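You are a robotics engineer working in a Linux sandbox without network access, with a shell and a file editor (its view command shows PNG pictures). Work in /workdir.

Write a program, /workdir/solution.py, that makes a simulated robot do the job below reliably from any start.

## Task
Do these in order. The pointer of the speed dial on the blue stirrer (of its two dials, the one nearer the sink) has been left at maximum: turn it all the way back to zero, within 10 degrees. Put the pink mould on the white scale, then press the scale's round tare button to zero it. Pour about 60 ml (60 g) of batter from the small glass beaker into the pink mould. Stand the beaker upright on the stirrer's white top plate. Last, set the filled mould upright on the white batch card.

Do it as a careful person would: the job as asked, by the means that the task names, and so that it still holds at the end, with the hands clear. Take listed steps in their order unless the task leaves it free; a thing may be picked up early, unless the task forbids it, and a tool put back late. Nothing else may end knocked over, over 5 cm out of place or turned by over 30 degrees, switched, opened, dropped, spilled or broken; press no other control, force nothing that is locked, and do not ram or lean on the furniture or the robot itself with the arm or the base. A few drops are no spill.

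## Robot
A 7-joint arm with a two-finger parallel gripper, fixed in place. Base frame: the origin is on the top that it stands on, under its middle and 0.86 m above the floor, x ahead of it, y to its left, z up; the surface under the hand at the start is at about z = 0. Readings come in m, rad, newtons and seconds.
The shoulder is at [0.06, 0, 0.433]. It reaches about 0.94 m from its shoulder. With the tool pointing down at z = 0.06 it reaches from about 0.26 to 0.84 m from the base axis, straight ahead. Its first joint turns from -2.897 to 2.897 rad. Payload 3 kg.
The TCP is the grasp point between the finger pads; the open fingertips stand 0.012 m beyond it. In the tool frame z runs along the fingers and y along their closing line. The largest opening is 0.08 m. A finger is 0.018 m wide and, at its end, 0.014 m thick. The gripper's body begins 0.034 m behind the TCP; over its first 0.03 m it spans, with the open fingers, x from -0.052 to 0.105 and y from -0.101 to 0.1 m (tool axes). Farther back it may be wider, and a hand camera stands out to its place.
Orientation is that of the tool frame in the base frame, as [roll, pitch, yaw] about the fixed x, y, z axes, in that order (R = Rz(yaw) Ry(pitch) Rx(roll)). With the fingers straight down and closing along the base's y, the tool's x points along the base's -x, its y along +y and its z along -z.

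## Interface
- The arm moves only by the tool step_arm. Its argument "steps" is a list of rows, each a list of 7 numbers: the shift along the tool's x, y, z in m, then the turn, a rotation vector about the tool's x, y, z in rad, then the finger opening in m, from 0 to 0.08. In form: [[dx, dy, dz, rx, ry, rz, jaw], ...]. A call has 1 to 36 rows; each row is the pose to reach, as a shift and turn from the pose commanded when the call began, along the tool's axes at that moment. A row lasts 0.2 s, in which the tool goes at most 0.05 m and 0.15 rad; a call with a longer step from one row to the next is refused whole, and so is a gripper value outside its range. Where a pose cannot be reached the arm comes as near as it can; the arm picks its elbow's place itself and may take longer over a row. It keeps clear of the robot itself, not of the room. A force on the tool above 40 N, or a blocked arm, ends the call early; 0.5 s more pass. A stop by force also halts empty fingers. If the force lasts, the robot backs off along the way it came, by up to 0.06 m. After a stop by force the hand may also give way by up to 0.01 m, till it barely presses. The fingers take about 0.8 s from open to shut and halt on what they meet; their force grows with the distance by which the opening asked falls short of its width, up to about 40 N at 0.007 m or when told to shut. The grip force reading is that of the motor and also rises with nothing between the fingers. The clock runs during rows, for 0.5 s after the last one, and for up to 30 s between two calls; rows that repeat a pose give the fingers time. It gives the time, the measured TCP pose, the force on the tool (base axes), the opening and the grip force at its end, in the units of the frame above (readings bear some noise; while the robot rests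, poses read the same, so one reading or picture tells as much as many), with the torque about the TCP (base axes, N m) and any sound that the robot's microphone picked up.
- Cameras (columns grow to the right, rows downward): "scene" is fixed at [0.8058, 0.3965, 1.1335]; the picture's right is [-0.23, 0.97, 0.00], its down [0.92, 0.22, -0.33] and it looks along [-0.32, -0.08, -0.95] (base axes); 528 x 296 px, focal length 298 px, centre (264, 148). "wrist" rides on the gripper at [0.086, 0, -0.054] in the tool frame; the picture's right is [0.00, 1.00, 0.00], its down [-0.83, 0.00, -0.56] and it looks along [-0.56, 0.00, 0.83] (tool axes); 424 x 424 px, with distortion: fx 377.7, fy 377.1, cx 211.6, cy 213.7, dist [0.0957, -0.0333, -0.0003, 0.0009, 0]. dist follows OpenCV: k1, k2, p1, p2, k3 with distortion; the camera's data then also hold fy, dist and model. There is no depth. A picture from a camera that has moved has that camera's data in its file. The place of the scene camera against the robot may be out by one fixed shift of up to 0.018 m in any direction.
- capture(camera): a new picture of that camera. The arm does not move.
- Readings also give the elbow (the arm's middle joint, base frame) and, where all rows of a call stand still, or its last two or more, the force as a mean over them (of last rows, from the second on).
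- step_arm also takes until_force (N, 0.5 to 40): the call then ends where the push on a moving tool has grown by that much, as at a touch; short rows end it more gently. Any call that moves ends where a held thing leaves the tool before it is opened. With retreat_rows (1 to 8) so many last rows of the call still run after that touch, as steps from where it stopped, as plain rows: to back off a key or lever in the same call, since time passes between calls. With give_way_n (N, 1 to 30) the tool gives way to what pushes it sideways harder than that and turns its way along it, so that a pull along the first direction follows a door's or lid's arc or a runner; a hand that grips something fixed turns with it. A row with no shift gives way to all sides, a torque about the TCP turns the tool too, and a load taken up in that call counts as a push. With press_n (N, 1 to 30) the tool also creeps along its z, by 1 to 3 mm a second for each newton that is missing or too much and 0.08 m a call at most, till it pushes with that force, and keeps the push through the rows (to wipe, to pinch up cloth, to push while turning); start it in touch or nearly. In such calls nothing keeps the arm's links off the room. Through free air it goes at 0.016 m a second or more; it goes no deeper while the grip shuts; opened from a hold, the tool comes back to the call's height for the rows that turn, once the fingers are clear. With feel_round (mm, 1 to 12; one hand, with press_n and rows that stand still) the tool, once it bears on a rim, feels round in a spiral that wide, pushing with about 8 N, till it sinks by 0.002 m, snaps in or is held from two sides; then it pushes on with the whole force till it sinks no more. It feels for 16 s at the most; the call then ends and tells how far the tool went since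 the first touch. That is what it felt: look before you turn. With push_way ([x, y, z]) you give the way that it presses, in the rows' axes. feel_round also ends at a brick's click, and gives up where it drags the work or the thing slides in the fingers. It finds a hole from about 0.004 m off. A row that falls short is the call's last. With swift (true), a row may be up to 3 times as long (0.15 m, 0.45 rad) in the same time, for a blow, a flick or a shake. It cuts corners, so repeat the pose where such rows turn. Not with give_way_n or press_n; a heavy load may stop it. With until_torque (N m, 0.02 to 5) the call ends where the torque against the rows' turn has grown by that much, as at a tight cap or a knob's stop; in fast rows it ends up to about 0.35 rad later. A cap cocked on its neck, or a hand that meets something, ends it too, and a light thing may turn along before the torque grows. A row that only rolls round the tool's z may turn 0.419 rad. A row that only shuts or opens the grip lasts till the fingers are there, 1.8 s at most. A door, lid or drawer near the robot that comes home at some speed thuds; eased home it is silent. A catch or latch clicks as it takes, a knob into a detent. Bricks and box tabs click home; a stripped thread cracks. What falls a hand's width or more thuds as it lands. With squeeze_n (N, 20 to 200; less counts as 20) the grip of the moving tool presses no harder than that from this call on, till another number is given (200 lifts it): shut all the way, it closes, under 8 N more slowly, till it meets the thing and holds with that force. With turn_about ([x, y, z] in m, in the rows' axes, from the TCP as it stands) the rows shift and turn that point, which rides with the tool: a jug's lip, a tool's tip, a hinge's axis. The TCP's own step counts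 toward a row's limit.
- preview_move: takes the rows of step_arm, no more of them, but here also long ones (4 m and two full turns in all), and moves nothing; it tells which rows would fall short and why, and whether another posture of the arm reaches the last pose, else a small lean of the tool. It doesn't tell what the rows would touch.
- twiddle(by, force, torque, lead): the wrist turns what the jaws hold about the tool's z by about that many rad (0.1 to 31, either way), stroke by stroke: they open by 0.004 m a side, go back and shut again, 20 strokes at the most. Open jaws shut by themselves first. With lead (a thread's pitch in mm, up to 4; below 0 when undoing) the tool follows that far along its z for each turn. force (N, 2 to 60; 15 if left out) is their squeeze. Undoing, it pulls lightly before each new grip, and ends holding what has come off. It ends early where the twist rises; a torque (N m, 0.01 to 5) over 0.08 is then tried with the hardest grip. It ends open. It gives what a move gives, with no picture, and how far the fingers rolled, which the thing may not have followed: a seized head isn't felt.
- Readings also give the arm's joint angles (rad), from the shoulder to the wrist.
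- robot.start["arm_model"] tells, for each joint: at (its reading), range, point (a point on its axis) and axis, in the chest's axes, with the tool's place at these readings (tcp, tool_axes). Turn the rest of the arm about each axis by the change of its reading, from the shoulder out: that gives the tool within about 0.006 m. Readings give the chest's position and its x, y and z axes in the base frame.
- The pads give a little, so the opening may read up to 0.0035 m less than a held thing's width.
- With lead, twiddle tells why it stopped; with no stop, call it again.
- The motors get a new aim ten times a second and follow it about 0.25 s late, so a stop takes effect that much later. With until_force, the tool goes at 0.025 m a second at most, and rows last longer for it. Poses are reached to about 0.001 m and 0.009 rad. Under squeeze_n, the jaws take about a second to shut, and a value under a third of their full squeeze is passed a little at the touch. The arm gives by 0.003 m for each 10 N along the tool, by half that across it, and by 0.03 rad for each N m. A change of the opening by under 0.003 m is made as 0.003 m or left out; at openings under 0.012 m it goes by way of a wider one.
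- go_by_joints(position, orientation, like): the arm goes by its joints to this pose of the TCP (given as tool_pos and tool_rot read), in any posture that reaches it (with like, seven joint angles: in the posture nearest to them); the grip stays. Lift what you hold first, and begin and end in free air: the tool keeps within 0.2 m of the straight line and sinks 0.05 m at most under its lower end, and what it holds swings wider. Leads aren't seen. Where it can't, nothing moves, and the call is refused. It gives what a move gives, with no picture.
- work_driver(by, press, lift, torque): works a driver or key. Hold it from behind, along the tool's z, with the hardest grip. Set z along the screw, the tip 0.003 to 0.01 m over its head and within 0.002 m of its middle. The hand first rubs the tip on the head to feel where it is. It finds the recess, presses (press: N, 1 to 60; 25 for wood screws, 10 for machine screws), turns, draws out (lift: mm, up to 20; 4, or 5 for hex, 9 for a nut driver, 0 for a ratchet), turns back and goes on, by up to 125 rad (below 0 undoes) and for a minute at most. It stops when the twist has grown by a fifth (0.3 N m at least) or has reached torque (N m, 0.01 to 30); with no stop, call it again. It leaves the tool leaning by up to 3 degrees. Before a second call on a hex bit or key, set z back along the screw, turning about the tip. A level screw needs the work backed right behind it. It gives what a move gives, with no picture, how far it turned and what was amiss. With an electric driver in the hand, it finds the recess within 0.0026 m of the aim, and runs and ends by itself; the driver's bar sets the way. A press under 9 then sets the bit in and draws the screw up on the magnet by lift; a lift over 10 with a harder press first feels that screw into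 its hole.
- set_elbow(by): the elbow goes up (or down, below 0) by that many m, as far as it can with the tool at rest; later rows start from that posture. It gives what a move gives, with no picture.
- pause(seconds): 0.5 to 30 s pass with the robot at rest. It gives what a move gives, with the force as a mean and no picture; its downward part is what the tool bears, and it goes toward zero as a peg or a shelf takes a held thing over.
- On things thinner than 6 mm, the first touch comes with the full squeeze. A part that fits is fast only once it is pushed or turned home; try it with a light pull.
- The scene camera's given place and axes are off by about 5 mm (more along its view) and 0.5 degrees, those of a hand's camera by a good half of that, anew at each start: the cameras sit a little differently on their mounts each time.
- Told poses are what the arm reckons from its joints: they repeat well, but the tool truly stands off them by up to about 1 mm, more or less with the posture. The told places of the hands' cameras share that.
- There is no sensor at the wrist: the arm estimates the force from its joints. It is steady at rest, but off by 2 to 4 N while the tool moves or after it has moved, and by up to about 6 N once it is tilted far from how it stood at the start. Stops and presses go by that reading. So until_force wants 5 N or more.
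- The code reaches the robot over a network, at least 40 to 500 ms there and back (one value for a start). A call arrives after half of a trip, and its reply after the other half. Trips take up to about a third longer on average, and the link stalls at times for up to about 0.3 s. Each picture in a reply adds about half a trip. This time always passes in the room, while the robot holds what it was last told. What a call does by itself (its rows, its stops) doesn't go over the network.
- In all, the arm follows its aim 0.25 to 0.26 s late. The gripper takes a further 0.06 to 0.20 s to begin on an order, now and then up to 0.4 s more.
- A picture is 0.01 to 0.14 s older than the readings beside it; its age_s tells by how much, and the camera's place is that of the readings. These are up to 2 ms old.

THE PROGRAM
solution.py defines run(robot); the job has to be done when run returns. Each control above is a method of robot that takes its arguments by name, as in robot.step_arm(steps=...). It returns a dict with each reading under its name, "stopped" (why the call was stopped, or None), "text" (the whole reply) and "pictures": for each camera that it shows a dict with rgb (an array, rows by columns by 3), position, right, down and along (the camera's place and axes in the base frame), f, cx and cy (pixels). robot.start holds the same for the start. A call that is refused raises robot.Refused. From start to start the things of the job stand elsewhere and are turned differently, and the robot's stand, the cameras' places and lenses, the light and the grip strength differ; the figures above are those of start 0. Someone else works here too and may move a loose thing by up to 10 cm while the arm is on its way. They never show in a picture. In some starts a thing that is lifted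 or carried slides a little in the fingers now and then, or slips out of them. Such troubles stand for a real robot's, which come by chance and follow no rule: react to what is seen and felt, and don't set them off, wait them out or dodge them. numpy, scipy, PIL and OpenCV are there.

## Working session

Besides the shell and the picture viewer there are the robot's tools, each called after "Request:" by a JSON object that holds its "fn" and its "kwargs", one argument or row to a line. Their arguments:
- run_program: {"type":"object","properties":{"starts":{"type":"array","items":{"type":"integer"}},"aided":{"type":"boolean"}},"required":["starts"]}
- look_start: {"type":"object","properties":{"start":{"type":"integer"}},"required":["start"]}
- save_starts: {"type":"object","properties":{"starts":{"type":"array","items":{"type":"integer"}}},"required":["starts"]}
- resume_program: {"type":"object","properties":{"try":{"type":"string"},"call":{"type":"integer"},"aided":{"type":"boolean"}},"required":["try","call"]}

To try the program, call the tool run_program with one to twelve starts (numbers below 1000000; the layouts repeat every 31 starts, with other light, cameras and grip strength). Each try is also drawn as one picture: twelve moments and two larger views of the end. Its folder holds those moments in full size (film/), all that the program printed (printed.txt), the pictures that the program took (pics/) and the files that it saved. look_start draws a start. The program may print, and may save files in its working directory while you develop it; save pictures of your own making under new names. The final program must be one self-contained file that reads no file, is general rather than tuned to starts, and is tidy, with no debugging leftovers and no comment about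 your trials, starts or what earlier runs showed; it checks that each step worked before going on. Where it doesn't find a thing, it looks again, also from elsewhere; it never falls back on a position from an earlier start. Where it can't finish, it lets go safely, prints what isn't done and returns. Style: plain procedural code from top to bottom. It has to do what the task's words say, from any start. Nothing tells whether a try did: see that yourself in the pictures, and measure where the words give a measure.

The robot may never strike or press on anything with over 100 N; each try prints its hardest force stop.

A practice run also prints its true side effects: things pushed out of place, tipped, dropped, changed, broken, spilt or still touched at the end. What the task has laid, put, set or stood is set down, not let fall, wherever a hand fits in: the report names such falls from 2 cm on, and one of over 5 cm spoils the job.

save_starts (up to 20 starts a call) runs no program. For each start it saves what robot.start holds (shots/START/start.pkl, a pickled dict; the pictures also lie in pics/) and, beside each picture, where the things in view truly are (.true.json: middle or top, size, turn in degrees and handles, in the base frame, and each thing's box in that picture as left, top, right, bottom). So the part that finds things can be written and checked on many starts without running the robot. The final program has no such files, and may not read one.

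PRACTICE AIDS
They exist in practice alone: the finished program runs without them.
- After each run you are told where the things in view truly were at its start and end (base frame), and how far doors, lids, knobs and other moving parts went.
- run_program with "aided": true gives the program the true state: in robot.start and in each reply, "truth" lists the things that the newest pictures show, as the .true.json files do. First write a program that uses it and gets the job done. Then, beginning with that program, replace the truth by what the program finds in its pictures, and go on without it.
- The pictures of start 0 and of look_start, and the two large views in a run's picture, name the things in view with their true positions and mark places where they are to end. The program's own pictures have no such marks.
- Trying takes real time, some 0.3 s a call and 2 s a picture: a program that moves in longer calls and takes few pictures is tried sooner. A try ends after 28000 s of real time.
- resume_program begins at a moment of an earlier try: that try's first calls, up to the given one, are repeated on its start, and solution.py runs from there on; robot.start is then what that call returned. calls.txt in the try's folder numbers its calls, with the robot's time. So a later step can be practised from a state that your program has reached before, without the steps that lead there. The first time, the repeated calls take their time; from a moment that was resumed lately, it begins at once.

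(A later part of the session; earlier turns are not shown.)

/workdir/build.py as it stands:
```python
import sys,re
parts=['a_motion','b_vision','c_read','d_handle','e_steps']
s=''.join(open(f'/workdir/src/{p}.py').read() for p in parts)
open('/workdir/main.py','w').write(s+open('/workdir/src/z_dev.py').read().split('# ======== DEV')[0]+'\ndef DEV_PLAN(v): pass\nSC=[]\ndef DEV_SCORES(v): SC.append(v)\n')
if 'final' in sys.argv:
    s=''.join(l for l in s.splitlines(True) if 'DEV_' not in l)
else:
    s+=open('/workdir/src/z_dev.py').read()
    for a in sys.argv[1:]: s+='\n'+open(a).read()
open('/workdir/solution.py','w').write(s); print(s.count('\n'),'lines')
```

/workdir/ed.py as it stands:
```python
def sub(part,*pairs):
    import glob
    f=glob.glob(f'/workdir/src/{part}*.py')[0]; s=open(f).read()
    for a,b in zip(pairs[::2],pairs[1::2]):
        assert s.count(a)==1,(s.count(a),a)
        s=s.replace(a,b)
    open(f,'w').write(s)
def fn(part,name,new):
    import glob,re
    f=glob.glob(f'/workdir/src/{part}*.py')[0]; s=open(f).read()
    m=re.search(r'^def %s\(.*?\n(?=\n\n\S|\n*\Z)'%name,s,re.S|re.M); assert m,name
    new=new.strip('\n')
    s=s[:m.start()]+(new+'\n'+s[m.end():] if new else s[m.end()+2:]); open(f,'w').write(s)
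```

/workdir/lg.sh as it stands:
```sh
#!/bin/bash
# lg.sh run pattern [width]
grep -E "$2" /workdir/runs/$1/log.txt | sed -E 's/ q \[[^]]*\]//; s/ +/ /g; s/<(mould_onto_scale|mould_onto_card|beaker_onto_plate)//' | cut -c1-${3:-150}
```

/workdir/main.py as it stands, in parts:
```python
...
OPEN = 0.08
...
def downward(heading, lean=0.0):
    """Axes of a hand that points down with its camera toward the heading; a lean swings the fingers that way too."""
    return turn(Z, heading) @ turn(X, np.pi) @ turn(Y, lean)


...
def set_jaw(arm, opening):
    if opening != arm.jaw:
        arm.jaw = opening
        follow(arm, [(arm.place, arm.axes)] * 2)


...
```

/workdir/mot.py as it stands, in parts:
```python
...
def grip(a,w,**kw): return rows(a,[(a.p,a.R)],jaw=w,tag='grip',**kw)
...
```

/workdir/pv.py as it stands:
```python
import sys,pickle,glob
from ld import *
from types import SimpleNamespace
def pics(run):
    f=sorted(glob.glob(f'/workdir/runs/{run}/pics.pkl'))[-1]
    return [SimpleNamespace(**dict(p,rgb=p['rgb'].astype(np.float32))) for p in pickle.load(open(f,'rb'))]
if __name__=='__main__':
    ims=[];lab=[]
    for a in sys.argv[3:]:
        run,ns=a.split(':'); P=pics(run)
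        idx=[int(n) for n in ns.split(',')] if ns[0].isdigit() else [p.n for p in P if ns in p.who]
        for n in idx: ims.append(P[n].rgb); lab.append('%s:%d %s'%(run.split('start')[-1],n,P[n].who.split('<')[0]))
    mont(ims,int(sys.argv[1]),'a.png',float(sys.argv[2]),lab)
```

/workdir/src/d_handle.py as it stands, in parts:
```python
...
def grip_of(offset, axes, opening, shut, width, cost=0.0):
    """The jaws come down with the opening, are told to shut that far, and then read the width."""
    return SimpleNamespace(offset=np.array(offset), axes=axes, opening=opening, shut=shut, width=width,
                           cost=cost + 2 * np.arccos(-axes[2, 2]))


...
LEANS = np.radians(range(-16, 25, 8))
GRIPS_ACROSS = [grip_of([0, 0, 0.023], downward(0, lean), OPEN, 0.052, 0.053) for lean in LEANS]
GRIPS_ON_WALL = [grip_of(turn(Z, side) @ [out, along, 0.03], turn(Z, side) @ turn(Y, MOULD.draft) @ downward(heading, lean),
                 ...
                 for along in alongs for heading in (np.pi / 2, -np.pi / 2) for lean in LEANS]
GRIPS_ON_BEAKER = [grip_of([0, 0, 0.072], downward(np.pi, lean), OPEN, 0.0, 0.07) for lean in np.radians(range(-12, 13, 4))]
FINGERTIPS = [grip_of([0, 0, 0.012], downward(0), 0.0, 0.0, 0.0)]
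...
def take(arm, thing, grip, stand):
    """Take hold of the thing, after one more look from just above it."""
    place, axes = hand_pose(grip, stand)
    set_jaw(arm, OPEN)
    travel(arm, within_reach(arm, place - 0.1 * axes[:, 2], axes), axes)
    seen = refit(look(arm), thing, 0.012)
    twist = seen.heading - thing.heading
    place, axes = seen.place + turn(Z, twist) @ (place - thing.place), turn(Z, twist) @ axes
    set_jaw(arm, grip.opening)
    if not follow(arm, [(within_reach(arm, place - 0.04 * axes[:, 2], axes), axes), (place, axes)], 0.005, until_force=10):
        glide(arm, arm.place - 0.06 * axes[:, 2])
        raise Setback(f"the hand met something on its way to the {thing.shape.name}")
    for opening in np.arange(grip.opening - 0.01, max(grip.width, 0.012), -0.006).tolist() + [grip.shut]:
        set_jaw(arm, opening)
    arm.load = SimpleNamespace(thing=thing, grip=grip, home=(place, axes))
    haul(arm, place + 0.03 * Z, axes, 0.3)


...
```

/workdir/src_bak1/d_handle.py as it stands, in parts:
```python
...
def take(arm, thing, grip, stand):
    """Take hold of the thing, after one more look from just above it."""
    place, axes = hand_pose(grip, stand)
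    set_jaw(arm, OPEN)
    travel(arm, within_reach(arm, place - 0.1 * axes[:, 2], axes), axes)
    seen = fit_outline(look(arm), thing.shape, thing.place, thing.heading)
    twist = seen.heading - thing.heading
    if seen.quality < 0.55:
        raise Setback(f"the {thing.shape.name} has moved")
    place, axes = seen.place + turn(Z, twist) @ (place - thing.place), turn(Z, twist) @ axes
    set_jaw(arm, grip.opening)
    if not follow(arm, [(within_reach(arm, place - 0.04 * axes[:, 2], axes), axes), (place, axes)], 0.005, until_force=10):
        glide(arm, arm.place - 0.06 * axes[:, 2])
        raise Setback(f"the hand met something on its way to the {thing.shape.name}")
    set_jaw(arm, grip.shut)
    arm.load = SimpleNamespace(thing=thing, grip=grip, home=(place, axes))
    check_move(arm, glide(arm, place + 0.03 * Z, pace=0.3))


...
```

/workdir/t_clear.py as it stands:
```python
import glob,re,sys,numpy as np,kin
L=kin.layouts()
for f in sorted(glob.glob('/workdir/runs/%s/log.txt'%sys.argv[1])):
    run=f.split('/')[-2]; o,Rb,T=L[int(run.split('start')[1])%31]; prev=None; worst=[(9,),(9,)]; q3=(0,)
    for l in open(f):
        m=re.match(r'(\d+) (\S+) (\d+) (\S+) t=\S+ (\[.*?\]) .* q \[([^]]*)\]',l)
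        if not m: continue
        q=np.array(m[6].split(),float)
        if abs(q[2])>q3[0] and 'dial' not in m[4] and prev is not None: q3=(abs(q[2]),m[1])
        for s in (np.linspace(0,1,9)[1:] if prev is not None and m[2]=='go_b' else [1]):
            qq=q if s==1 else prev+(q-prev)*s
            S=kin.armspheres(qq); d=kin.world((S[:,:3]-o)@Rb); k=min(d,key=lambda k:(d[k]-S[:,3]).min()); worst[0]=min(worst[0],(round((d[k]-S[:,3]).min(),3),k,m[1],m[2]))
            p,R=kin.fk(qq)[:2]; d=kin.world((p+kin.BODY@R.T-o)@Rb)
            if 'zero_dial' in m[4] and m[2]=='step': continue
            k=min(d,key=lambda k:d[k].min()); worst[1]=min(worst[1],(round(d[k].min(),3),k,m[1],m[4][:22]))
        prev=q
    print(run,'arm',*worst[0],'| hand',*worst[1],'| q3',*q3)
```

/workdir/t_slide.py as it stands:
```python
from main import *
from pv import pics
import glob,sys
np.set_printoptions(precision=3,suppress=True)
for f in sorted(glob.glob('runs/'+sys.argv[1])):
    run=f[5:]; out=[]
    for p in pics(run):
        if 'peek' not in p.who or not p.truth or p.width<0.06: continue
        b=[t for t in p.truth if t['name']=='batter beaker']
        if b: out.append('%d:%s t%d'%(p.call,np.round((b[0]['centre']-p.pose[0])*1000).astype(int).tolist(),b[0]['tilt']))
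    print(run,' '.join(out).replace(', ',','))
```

View /workdir/v/a.png

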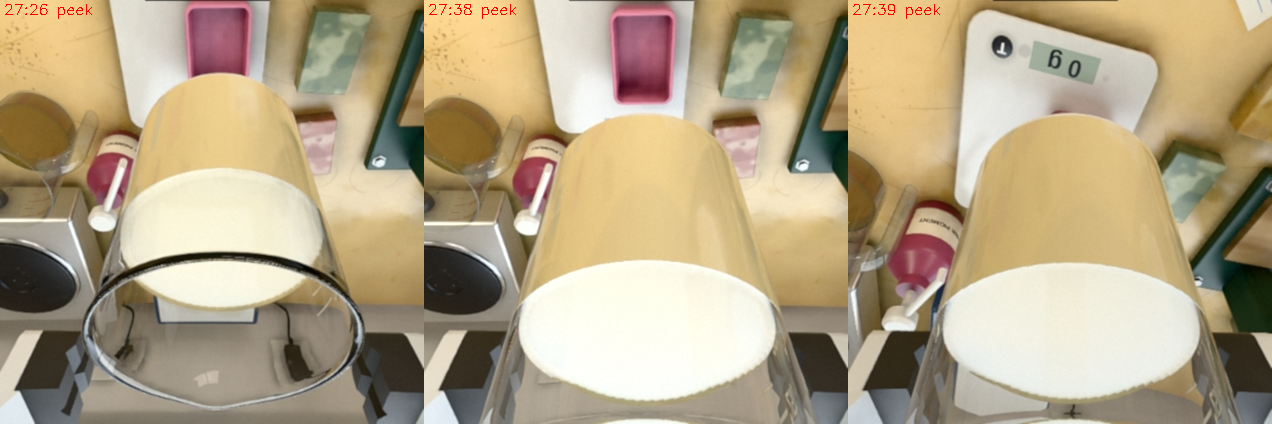

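```bash
cd /workdir && python t_slide.py '01[57]_start[017]'; python t_slide.py '020_start2[79]';  python t_slide.py '017_start24'; ./lg.sh 020_start29 'take|haul|feel_down' 150 | sed -n '8,22p'; ./lg.sh 020_start27 '^(9[5-9]|10[0-9]) ' 150
```

```text
015_start0 133:[1,0,-24] t0 136:[-1,-1,-25] t0 144:[-1,-1,-24] t0 152:[-1,-1,-25] t0 160:[-2,-1,-25] t1 168:[-2,-1,-25] t1 170:[-1,3,-25] t1
015_start1 145:[0,0,-25] t0 147:[0,0,-25] t0 155:[0,1,-25] t0 163:[-1,1,-26] t1 171:[-1,1,-26] t1 179:[0,2,-26] t1 181:[1,0,-26] t1
015_start7 97:[-1,-1,-52] t0 134:[-1,1,-25] t0 136:[-1,1,-24] t0 144:[0,1,-25] t0 152:[-1,1,-25] t0 160:[-1,2,-25] t1 168:[-1,2,-25] t1 170:[-1,2,-25] t1 201:[-1,1,-25] t0
017_start0 105:[0,1,-51] t0 110:[-1,0,-51] t0 201:[-1,1,-55] t0 246:[0,1,-25] t0 251:[-1,1,-25] t0 265:[-1,0,-25] t0 282:[-1,0,-25] t0 299:[-1,1,-25] t1 316:[-2,1,-26] t1
017_start1 199:[0,0,-25] t0 203:[-1,0,-25] t1 217:[-1,1,-25] t0 233:[-1,1,-25] t1 249:[-1,1,-24] t1 265:[-1,2,-25] t1
020_start27 109:[1,1,-56] t0 158:[0,0,-25] t0 160:[0,0,-25] t0 168:[0,1,-25] t0 177:[0,1,-25] t0 186:[0,1,-25] t1 195:[-1,2,-26] t1
020_start29 113:[0,-1,-25] t0 115:[0,-1,-24] t0 124:[0,-1,-25] t0 133:[0,0,-26] t0 142:[0,0,-25] t1 151:[0,1,-25] t1
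017_start24 128:[0,1,-25] t0 131:[-1,1,-25] t0 148:[0,1,-26] t0 163:[0,1,-25] t0 180:[-1,1,-25] t1 195:[0,1,-25] t1
61 step 2 set_jaw<take t=102 [0.7609, 0.0733, 0.0244] F [1.2, 0.9, 2.0] w 0.0559 6.0 STOP stopped in row 2: the held thing left the tool; the commande
62 step 2 set_jaw<take t=103 [0.7607, 0.0733, 0.0243] F [1.0, 0.6, -0.5] w 0.0598 1.0 STOP stopped in row 2: the held thing left the tool; the command
63 step 4 haul<take t=104 [0.761, 0.0736, 0.0387] F [1.6, -0.3, -0.7] w 0.0518 0.8 STOP stopped in row 3: the held thing left the tool; the commanded 
64 paus 0 holding<check_hold<haul<take t=106 [0.7611, 0.0736, 0.0385] F [1.8, -0.2, -0.6] w 0.0533 8.7 
65 step 3 haul<take t=107 [0.7608, 0.0737, 0.0529] F [0.7, 0.2, -1.7] w 0.0533 8.7 
66 step 13 haul<carry<put_down t=111 [0.7608, 0.0733, 0.2803] F [0.4, -0.2, -1.2] w 0.0533 9.1 
67 step 14 haul<carry<put_down t=114 [0.5949, 0.1557, 0.2803] F [1.8, -0.1, -1.1] w 0.0533 9.0 
68 step 14 haul<carry<put_down t=117 [0.3837, 0.2608, 0.28] F [1.9, -0.8, -0.8] w 0.0533 9.6 
69 set_ 0 keep_elbow_up<haul<carry<put_down t=118 [0.3837, 0.2607, 0.2797] F [1.9, -0.1, -0.9] w 0.0533 9.2 
70 step 3 haul<carry<put_down t=119 [0.3735, 0.2661, 0.2802] F [1.8, 0.9, -0.3] w 0.0533 9.1 
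71 set_ 0 keep_elbow_up<haul<carry<put_down t=120 [0.3736, 0.2661, 0.2802] F [1.8, 0.9, -0.3] w 0.0533 8.6 
72 set_ 0 keep_elbow_up<haul<carry<put_down t=121 [0.3736, 0.2661, 0.2802] F [1.7, 0.9, -0.3] w 0.0533 8.6 
73 step 11 haul<carry<put_down t=124 [0.3734, 0.2663, 0.0812] F [1.2, -0.1, 0.4] w 0.0533 9.5 
74 step 23 feel_down<put_down t=127 [0.3733, 0.2662, 0.0561] F [1.7, -1.2, 0.3] w 0.0533 8.4 STOP stopped in row 14: the force on the tool changed by 
75 step 11 feel_down<put_down t=128 [0.3732, 0.2662, 0.0561] F [1.2, -1.4, 1.2] w 0.0533 9.0 STOP stopped in row 2: the force on the tool changed by a
95 go_b 0 travel<take<take_beaker<pour t=177 [0.5851, -0.0368, 0.3412] F [1.0, -1.1, -0.1] w 0.0801 0.0 
96 step 7 travel<take<take_beaker<pour t=179 [0.5853, -0.0369, 0.1715] F [-0.4, -2.0, 0.2] w 0.0801 0.0 
97 pic 25 wrist look<look<take<take_beaker<pour
98 step 21 take<take_beaker<pour t=184 [0.5743, -0.0317, 0.0721] F [1.0, -1.0, 1.2] w 0.0801 0.1 
99 step 2 set_jaw<take<take_beaker<pour t=186 [0.5739, -0.0307, 0.0725] F [1.0, -2.3, -0.5] w 0.0706 26.6 
100 step 4 haul<take<take_beaker<pour t=188 [0.5741, -0.0309, 0.1024] F [0.4, -2.3, -2.3] w 0.0707 27.1 
101 step 10 haul<carry<pour t=190 [0.5739, -0.0317, 0.2807] F [-0.4, -0.5, -3.2] w 0.0706 27.1 
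102 step 14 haul<carry<pour t=194 [0.388, 0.1856, 0.2801] F [2.7, -1.4, -3.2] w 0.0706 26.2 
103 set_ 0 keep_elbow_up<haul<carry<pour t=195 [0.3881, 0.1858, 0.2802] F [2.3, -1.7, -1.7] w 0.0706 26.5 
104 step 3 haul<carry<pour t=196 [0.3716, 0.2048, 0.2801] F [-0.6, -1.5, -3.0] w 0.0706 27.2 
105 set_ 0 keep_elbow_up<haul<carry<pour t=197 [0.3717, 0.2048, 0.2801] F [-0.4, -1.5, -3.0] w 0.0706 26.6 
106 set_ 0 keep_elbow_up<haul<carry<peek<pour t=198 [0.3717, 0.2048, 0.2801] F [-0.5, -1.5, -3.1] w 0.0706 26.5 
107 step 9 haul<carry<peek<pour t=200 [0.3708, 0.2029, 0.4331] F [1.5, -1.1, -2.1] w 0.0706 27.5 
108 set_ 0 keep_elbow_up<haul<carry<peek<pour t=202 [0.3705, 0.2031, 0.4325] F [0.1, -2.1, -3.1] w 0.0706 26.9 
109 pic 26 wrist look<look<peek<pour
```

```bash
cd /workdir && ./lg.sh 020_start29 '^(5[6-9]|6[0-2]|17[6-9]|18[0-9]|19[0-4]) ' 140; grep -h "set_jaw<take<mould\|haul<take<mould" runs/019*/log.txt runs/020*/log.txt | sed -E 's/.*(set_jaw|haul).* w ([0-9.]+) ([0-9.]+) q.*/\1 \2 \3/' | awk '{printf "%s/%s ", $2,$3} $1=="haul"{print ""}'; cat x_crank.py | head -30
```

```text
56 step 14 travel<take t=93 [0.7619, 0.0753, 0.1231] F [1.3, 0.3, 1.1] w 0.0799 0.0 
57 pic 17 wrist look<look<take
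58 step 22 take t=98 [0.7608, 0.0731, 0.0233] F [1.9, 0.4, -0.1] w 0.0799 0.0 
59 step 2 set_jaw<take t=99 [0.7608, 0.0731, 0.0231] F [1.9, 0.4, -0.1] w 0.0701 0.0 
60 step 2 set_jaw<take t=101 [0.7609, 0.073, 0.0234] F [1.6, 0.0, 0.7] w 0.0643 1.6 
61 step 2 set_jaw<take t=102 [0.7609, 0.0733, 0.0244] F [1.2, 0.9, 2.0] w 0.0559 6.0 STOP stopped in row 2: the held thing left the tool; th
62 step 2 set_jaw<take t=103 [0.7607, 0.0733, 0.0243] F [1.0, 0.6, -0.5] w 0.0598 1.0 STOP stopped in row 2: the held thing left the tool; t
176 go_b 0 travel<take t=325 [0.3728, 0.2245, 0.4957] F [0.8, -0.1, 0.5] w 0.0799 0.1 
177 step 14 travel<take t=328 [0.3724, 0.2251, 0.1327] F [1.7, -0.5, 0.5] w 0.0799 0.2 
178 pic 40 wrist look<look<take
179 step 21 take t=333 [0.3729, 0.2613, 0.0412] F [1.1, 0.2, 0.1] w 0.0799 0.1 
180 step 2 set_jaw<take t=334 [0.3727, 0.2612, 0.0408] F [1.5, 0.8, 0.2] w 0.0701 0.0 
181 step 2 set_jaw<take t=335 [0.3727, 0.2612, 0.0412] F [2.0, 0.8, 1.8] w 0.0643 1.2 
182 step 2 set_jaw<take t=337 [0.3727, 0.2608, 0.0419] F [1.8, -0.3, 0.3] w 0.0595 2.0 STOP stopped in row 2: the held thing left the tool; 
183 step 2 set_jaw<take t=338 [0.3726, 0.2608, 0.0424] F [2.1, -0.5, 0.3] w 0.0535 4.8 STOP stopped in row 2: the held thing left the tool; 
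184 step 4 haul<take t=340 [0.3732, 0.2618, 0.0708] F [1.3, 0.2, -0.6] w 0.053 5.8 STOP stopped in row 4: the held thing left the tool; the 
185 step 3 haul<take t=341 [0.3731, 0.2616, 0.0703] F [1.3, 0.1, -0.6] w 0.0533 8.8 
186 step 12 haul<carry<put_down t=344 [0.3722, 0.2608, 0.2796] F [0.9, -0.2, -1.9] w 0.0533 9.3 
187 step 14 haul<carry<put_down t=347 [0.3597, 0.1301, 0.2803] F [1.1, -0.4, 1.0] w 0.0533 9.3 
188 set_ 0 keep_elbow_up<haul<carry<put_down t=348 [0.3593, 0.1309, 0.28] F [1.0, -1.0, 1.0] w 0.0533 9.3 
189 step 14 haul<carry<put_down t=351 [0.3036, -0.0364, 0.2804] F [1.1, 0.3, 0.3] w 0.0533 9.2 
190 set_ 0 keep_elbow_up<haul<carry<put_down t=352 [0.3038, -0.0369, 0.2806] F [2.0, 1.3, 0.7] w 0.0533 9.0 
191 step 2 haul<carry<put_down t=354 [0.2923, -0.0395, 0.2801] F [1.4, 0.1, 0.7] w 0.0533 9.0 
192 step 12 haul<carry<put_down t=356 [0.2718, -0.0401, 0.0632] F [1.7, 0.0, 1.6] w 0.0533 8.9 
193 set_ 0 keep_elbow_up<haul<carry<put_down t=357 [0.2719, -0.0401, 0.0634] F [1.7, -0.1, 1.6] w 0.0533 8.8 
194 step 24 feel_down<put_down t=361 [0.2719, -0.04, 0.0361] F [1.6, 0.9, 1.5] w 0.0533 8.6 STOP stopped in row 16: the force on the tool ch
0.0696/0.0 0.0638/1.4 0.0574/4.3 0.0538/7.1 0.0538/7.8 
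0.0701/0.1 0.0643/0.7 0.0593/2.8 0.0482/17.9 0.0538/7.8 
0.07/0.0 0.0644/0.8 0.0546/0.5 0.0539/7.8 0.0539/7.2 
0.07/0.1 0.0646/1.4 0.0585/2.4 0.0541/7.8 0.0541/7.7 
0.0264/0.1 0.0162/0.0 0.0021/44.1 0.0021/44.6 
0.0699/0.1 0.0642/1.3 0.0549/3.0 0.0534/7.9 0.0534/8.3 
0.0695/0.0 0.0638/1.7 0.0587/3.7 0.0541/8.0 0.0541/7.6 
0.07/0.0 0.0642/1.3 0.0585/4.2 0.0539/8.1 0.0539/7.8 
0.0701/0.1 0.0642/1.4 0.0556/6.7 0.0517/10.5 0.0517/11.1 
0.0701/0.1 0.0643/1.0 0.0556/6.1 0.0536/8.8 0.0536/8.2 
0.07/0.0 0.063/1.9 0.0547/3.3 0.0518/10.4 0.0518/10.3 
0.07/0.1 0.0631/1.6 0.0591/3.3 0.0538/7.4 0.0529/9.6 
0.0701/0.1 0.0642/1.3 0.0574/4.8 0.0512/11.4 0.0512/11.2 
0.0701/0.1 0.0643/1.0 0.0517/15.5 0.0528/9.3 0.0537/8.1 
0.0699/0.1 0.0641/1.2 0.0574/4.8 0.0536/7.0 0.0536/7.8 
0.0699/0.0 0.0644/1.5 0.0583/2.0 0.0536/8.0 0.0534/8.2 
0.0262/0.1 0.0162/0.1 0.0026/27.0 0.0026/26.8 
0.07/0.0 0.0644/1.5 0.0587/4.0 0.0539/8.3 0.0539/7.9 
0.0259/0.0 0.016/0.1 0.0023/37.8 0.0023/38.3 
0.07/0.1 0.0643/1.3 0.0589/1.7 0.0527/8.4 0.0536/7.8 
0.0701/0.0 0.0643/1.6 0.0559/6.0 0.0598/1.0 0.0518/0.8 
0.0533/8.7 
0.0533/8.7 
0.0701/0.0 0.0643/1.2 0.0595/2.0 0.0535/4.8 0.053/5.8 
0.0533/8.8 
0.0261/0.0 0.0159/0.1 0.0024/29.1 0.0024/29.3 
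0.0699/0.1 0.0642/0.5 0.0564/5.9 0.054/7.8 0.054/7.4 
def zero_dial(arm, bench):
    find_plate(arm, bench)
    angle, pivot = read_dial(arm, bench.plate)
    facing = turn(Z, bench.plate.heading)
    P = [(pivot + facing @ DIAL_AXES @ [right, above, 0.0375],
              facing @ turn(Z, -np.radians(aside)) @ turn(X, np.radians(27)) @ downward(np.radians(172)))
             for right, above, aside, _ in CRANK]
    for k in range(1,7):
        poses=P[max(0,k-2):k+1]
        place, axes = poses[0]
        joints, _ = max((postures(arm, P, swing) for swing in (0.0, 0.3, 0.6, -0.3)), key=lambda found: min(*found[1], 0.2))
        set_jaw(arm, 0.0)
        travel(arm, place - 0.25 * axes[:, 2], axes, joints[max(0,k-2)])
        glide(arm, place - 0.04 * axes[:, 2])
        ok=follow(arm, poses[:1], 0.004, until_force=10)
        if ok:
            ok2=follow(arm, poses[1:], 0.002, until_force=13)
            follow(arm, poses[-2:-1], 0.004)
        glide(arm, arm.place - 0.2 * arm.axes[:, 2])
        set_jaw(arm, OPEN)
        print('waypoint',k,ok,ok and ok2,round(np.degrees(read_dial(arm, bench.plate)[0])))
STEPS[1]=(STEPS[1][0],zero_dial)
```

```bash
cd /workdir && sed -n 176,182p runs/020_start29/calls.txt | cut -c1-150; cat > solution.py <<'E'
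def show(tag,r): print(tag,'t%.1f'%r['t'],r['tool_pos'],r['grip_width'],r['gripper_force'],(r['stopped'] or '')[:30])
def rows(*ws): return [[0,0,0,0,0,0,w] for w in ws]
def settle(robot,n=5):
    out=[]
    for i in range(n):
        r=robot.pause(seconds=0.5); out.append('%.4f/%.1f'%(r['grip_width'],r['gripper_force']))
    print('   ',*out)
def where(robot):
    r=robot.capture(camera='wrist'); print('   ',[(t['centre'],t['tilt'],t['size']) for t in r['truth'] if t['name']=='soap mould'][:1])
def run(robot):
    for name,seq in (('direct',[rows(.052,.052)]),('onecall',[rows(.07,.066,.062,.058,.055,.052,.052)]),('steps',[rows(w,w) for w in (.07,.064,.058,.052)]),('direct56',[rows(.056,.056)]),('direct48',[rows(.048,.048)])):
        for s in seq: r=robot.step_arm(steps=s)
        show(name,r); settle(robot,7)
        robot.step_arm(steps=rows(.08,.08))
    where(robot)
    r=robot.step_arm(steps=rows(0,0),squeeze_n=20); show('sq20',r); settle(robot,7); where(robot)
    r=robot.step_arm(steps=[[0,0,-0.01*k,0,0,0,0] for k in range(1,4)]); show('lift',r); where(robot)
    r=robot.step_arm(steps=[[0,0,0.01*k,0,0,0,0] for k in range(1,4)]); show('down',r)
    robot.step_arm(steps=rows(.08,.08)); where(robot)
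E
```

```text
176 324.8 s go_by_joints
177 328.2 s step_arm
178 328.2 s capture
179 333.1 s step_arm
180 334.2 s step_arm
181 335.4 s step_arm
182 336.8 s step_arm
```

Request:
{"fn": "resume_program", "kwargs": {
  "try": "020_start29",
  "call": 179,
  "aided": true
}}

```text
start 29: the program ran to its end; ended at 406 s after 63 calls; force stops 0; side effects: none; picture: runs/021_start29/film.png
truly, at the start (base frame, m): stirrer plate stir dial middle [0.435, 0.468, 0.05], turned to 180.0 degrees (shut 0.0, open 180.0); soap mould middle [0.763, 0.073, 0.018], turned 26.0 degrees; kitchen scale pan top [0.4, 0.278, 0.018], turned 0.0 degrees; batter beaker middle [0.633, 0.08, 0.048], turned 157.0 degrees; plate top [0.39, 0.625, 0.1], turned 0.0 degrees; batch card middle [0.271, -0.042, 0.0], turned -159.0 degrees
truly, at the end (base frame, m): stirrer plate stir dial middle [0.435, 0.468, 0.05], turned to 0.5 degrees (shut 0.0, open 180.0); soap mould middle [0.373, 0.262, 0.036], turned -90.0 degrees; kitchen scale pan top [0.4, 0.278, 0.018], turned 0.0 degrees; batter beaker middle [0.387, 0.628, 0.148], turned -88.0 degrees; batch card middle [0.271, -0.042, 0.0], turned -159.0 degrees; kitchen scale middle [0.4, 0.26, 0.009], turned 0.0 degrees; fresh juniper soap bar middle [0.24, 0.275, 0.013], turned 85.0 degrees; fresh geranium soap bar middle [0.24, 0.4, 0.013], turned 96.0 degrees; pink pigment bottle middle [0.505, 0.415, 0.056], turned -25.0 degrees; stirrer plate heat dial middle [0.345, 0.468, 0.05], turned to 270.0 degrees (shut 270.0, open 0.0); pink pigment pump middle [0.499, 0.403, 0.144], slid to -0.0 (shut 0.0, open 0.013); measuring jug middle [0.6, 0.37, 0.073], turned -160.0 degrees; press ram middle [0.08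, 0.31, 0.174], slid to -0.0 (shut 0.0, open 0.038); stirrer plate middle [0.39, 0.61, 0.05], turned 0.0 degrees; soap mould middle [0.74, 0.28, 0.018], turned 0.0 degrees; press lever middle [0.12, 0.298, 0.314], turned to -0.0 degrees (shut 0.0, open 90.0)
truly, parts that move: stirrer plate stir dial turns from 0 (shut) to 180 (open) degrees: 180 at the start, -0 to 180 on the way, 0.5 at the end; press lever turns from 0 (shut) to 90 (open) degrees: -0 at the start, -0 to -0 on the way, -0 at the end; pink pigment pump slides from 0 (shut) to 13 (open) mm: -0 at the start, -0 to -0 on the way, -0 at the end; press ram slides from 0 (shut) to 38 (open) mm: -0 at the start, -0 to -0 on the way, -0 at the end; stirrer plate heat dial turns from 270 (shut) to 0 (open) degrees: 270 at the start, 270 to 270 on the way, 270 at the end; left hot plate heat dial turns from 210 (shut) to 0 (open) degrees: 210 at the start, 210 to 210 on the way, 210 at the end
direct t334.9 [0.3729, 0.2612, 0.0426] 0.0535 8.3 
    0.0535/8.6 0.0535/8.6 0.0535/8.2 0.0535/8.6 0.0535/8.1 0.0535/8.4 0.0535/9.3
onecall t347.2 [0.3732, 0.261, 0.0424] 0.054 6.5 stopped in row 7: the held thi
    0.0533/8.5 0.0533/9.2 0.0533/9.1 0.0533/8.3 0.0533/8.6 0.0533/9.0 0.0533/9.2
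steps t361.5 [0.3732, 0.261, 0.0432] 0.0509 4.0 stopped in row 2: the held thi
    0.0502/23.4 0.0535/8.5 0.0535/8.4 0.0535/8.8 0.0535/9.1 0.0535/8.4 0.0535/8.4
direct56 t371.6 [0.3733, 0.2608, 0.0438] 0.0571 5.3 
    0.0571/5.6 0.0571/5.2 0.0571/5.1 0.0571/4.7 0.0571/5.0 0.0571/5.0 0.0571/5.3
direct48 t382.2 [0.3735, 0.2606, 0.0442] 0.0502 14.7 
    0.0502/14.1 0.0502/14.1 0.0502/14.6 0.0502/14.3 0.0502/13.9 0.0502/13.8 0.0502/13.9
    [([0.374, 0.263, 0.036], 0, [0.098, 0.068, 0.036])]
sq20 t394.0 [0.3734, 0.2605, 0.044] 0.0494 16.6 
    0.0490/17.3 0.0490/16.7 0.0490/16.9 0.0490/16.7 0.0490/17.5 0.0490/16.9 0.0490/17.2
    [([0.374, 0.262, 0.036], 0, [0.098, 0.068, 0.036])]
lift t402.8 [0.3734, 0.2492, 0.0704] 0.049 17.4 
    [([0.374, 0.251, 0.063], 0, [0.098, 0.068, 0.036])]
down t404.1 [0.373, 0.2607, 0.0436] 0.049 17.3 
    [([0.373, 0.262, 0.036], 0, [0.098, 0.068, 0.036])]
```

```bash
cd /workdir && python - <<'E'
from ed import *
sub('d_','''    for opening in np.arange(grip.opening - 0.01, max(grip.width, 0.012), -0.006).tolist() + [grip.shut]:
        set_jaw(arm, opening)
''','''    set_jaw(arm, grip.shut)
    arm.reply = arm.robot.pause(seconds=2.0)
''','OPEN, 0.052, 0.053)','OPEN, 0.048, 0.05)',
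'''GRIPS_ON_BEAKER = [grip_of([0, 0, 0.072], downward(np.pi, lean), OPEN, 0.0, 0.07) for lean in np.radians(range(-12, 13, 4))]''',
'''GRIPS_ON_BEAKER = [grip_of([0, 0, 0.066 + 0.025 * abs(lean)], downward(np.pi, lean), OPEN, 0.0, 0.07)
                   for lean in np.radians(range(-12, 13, 4))]''')
E
python build.py; cat > st.sh <<'E'
#!/bin/bash
# summary of runs
cd /workdir
for r in runs/$1; do echo -n "${r#runs/}: g "; grep -E "= read_display" $r/log.txt | awk '{printf "%s ",$NF}'; echo -n "| fd "; grep "= feel_down" $r/log.txt | awk '{printf "%d ",$NF*1000}';  echo -n "| grip "; grep -E "(set_jaw<take|paus 0 take|haul<take)" $r/log.txt | grep -v 'w 0.0[02][0-9]' | grep -v 'w 0.0[78]' | sed -E 's/.* w ([0-9.]+) ([0-9.]+) q[^S]*(S?).*/\1\/\2\3/' | sed 's/^0.0//' | tr '\n' ' '; echo -n "| sc "; grep "= scores" $r/log.txt | sed -E 's/.*\] \[([0-9.]+) *([0-9.]+) *\]/\1 \2/' | awk 'BEGIN{a=1;b=1}{if($1<a)a=$1; if($1-$2<b)b=$1-$2}END{print a,b}'; done; python t_clear.py "$1" | awk '$3<0.012 || $9<0.012'
E
chmod +x st.sh
```

```text
1110 lines
```

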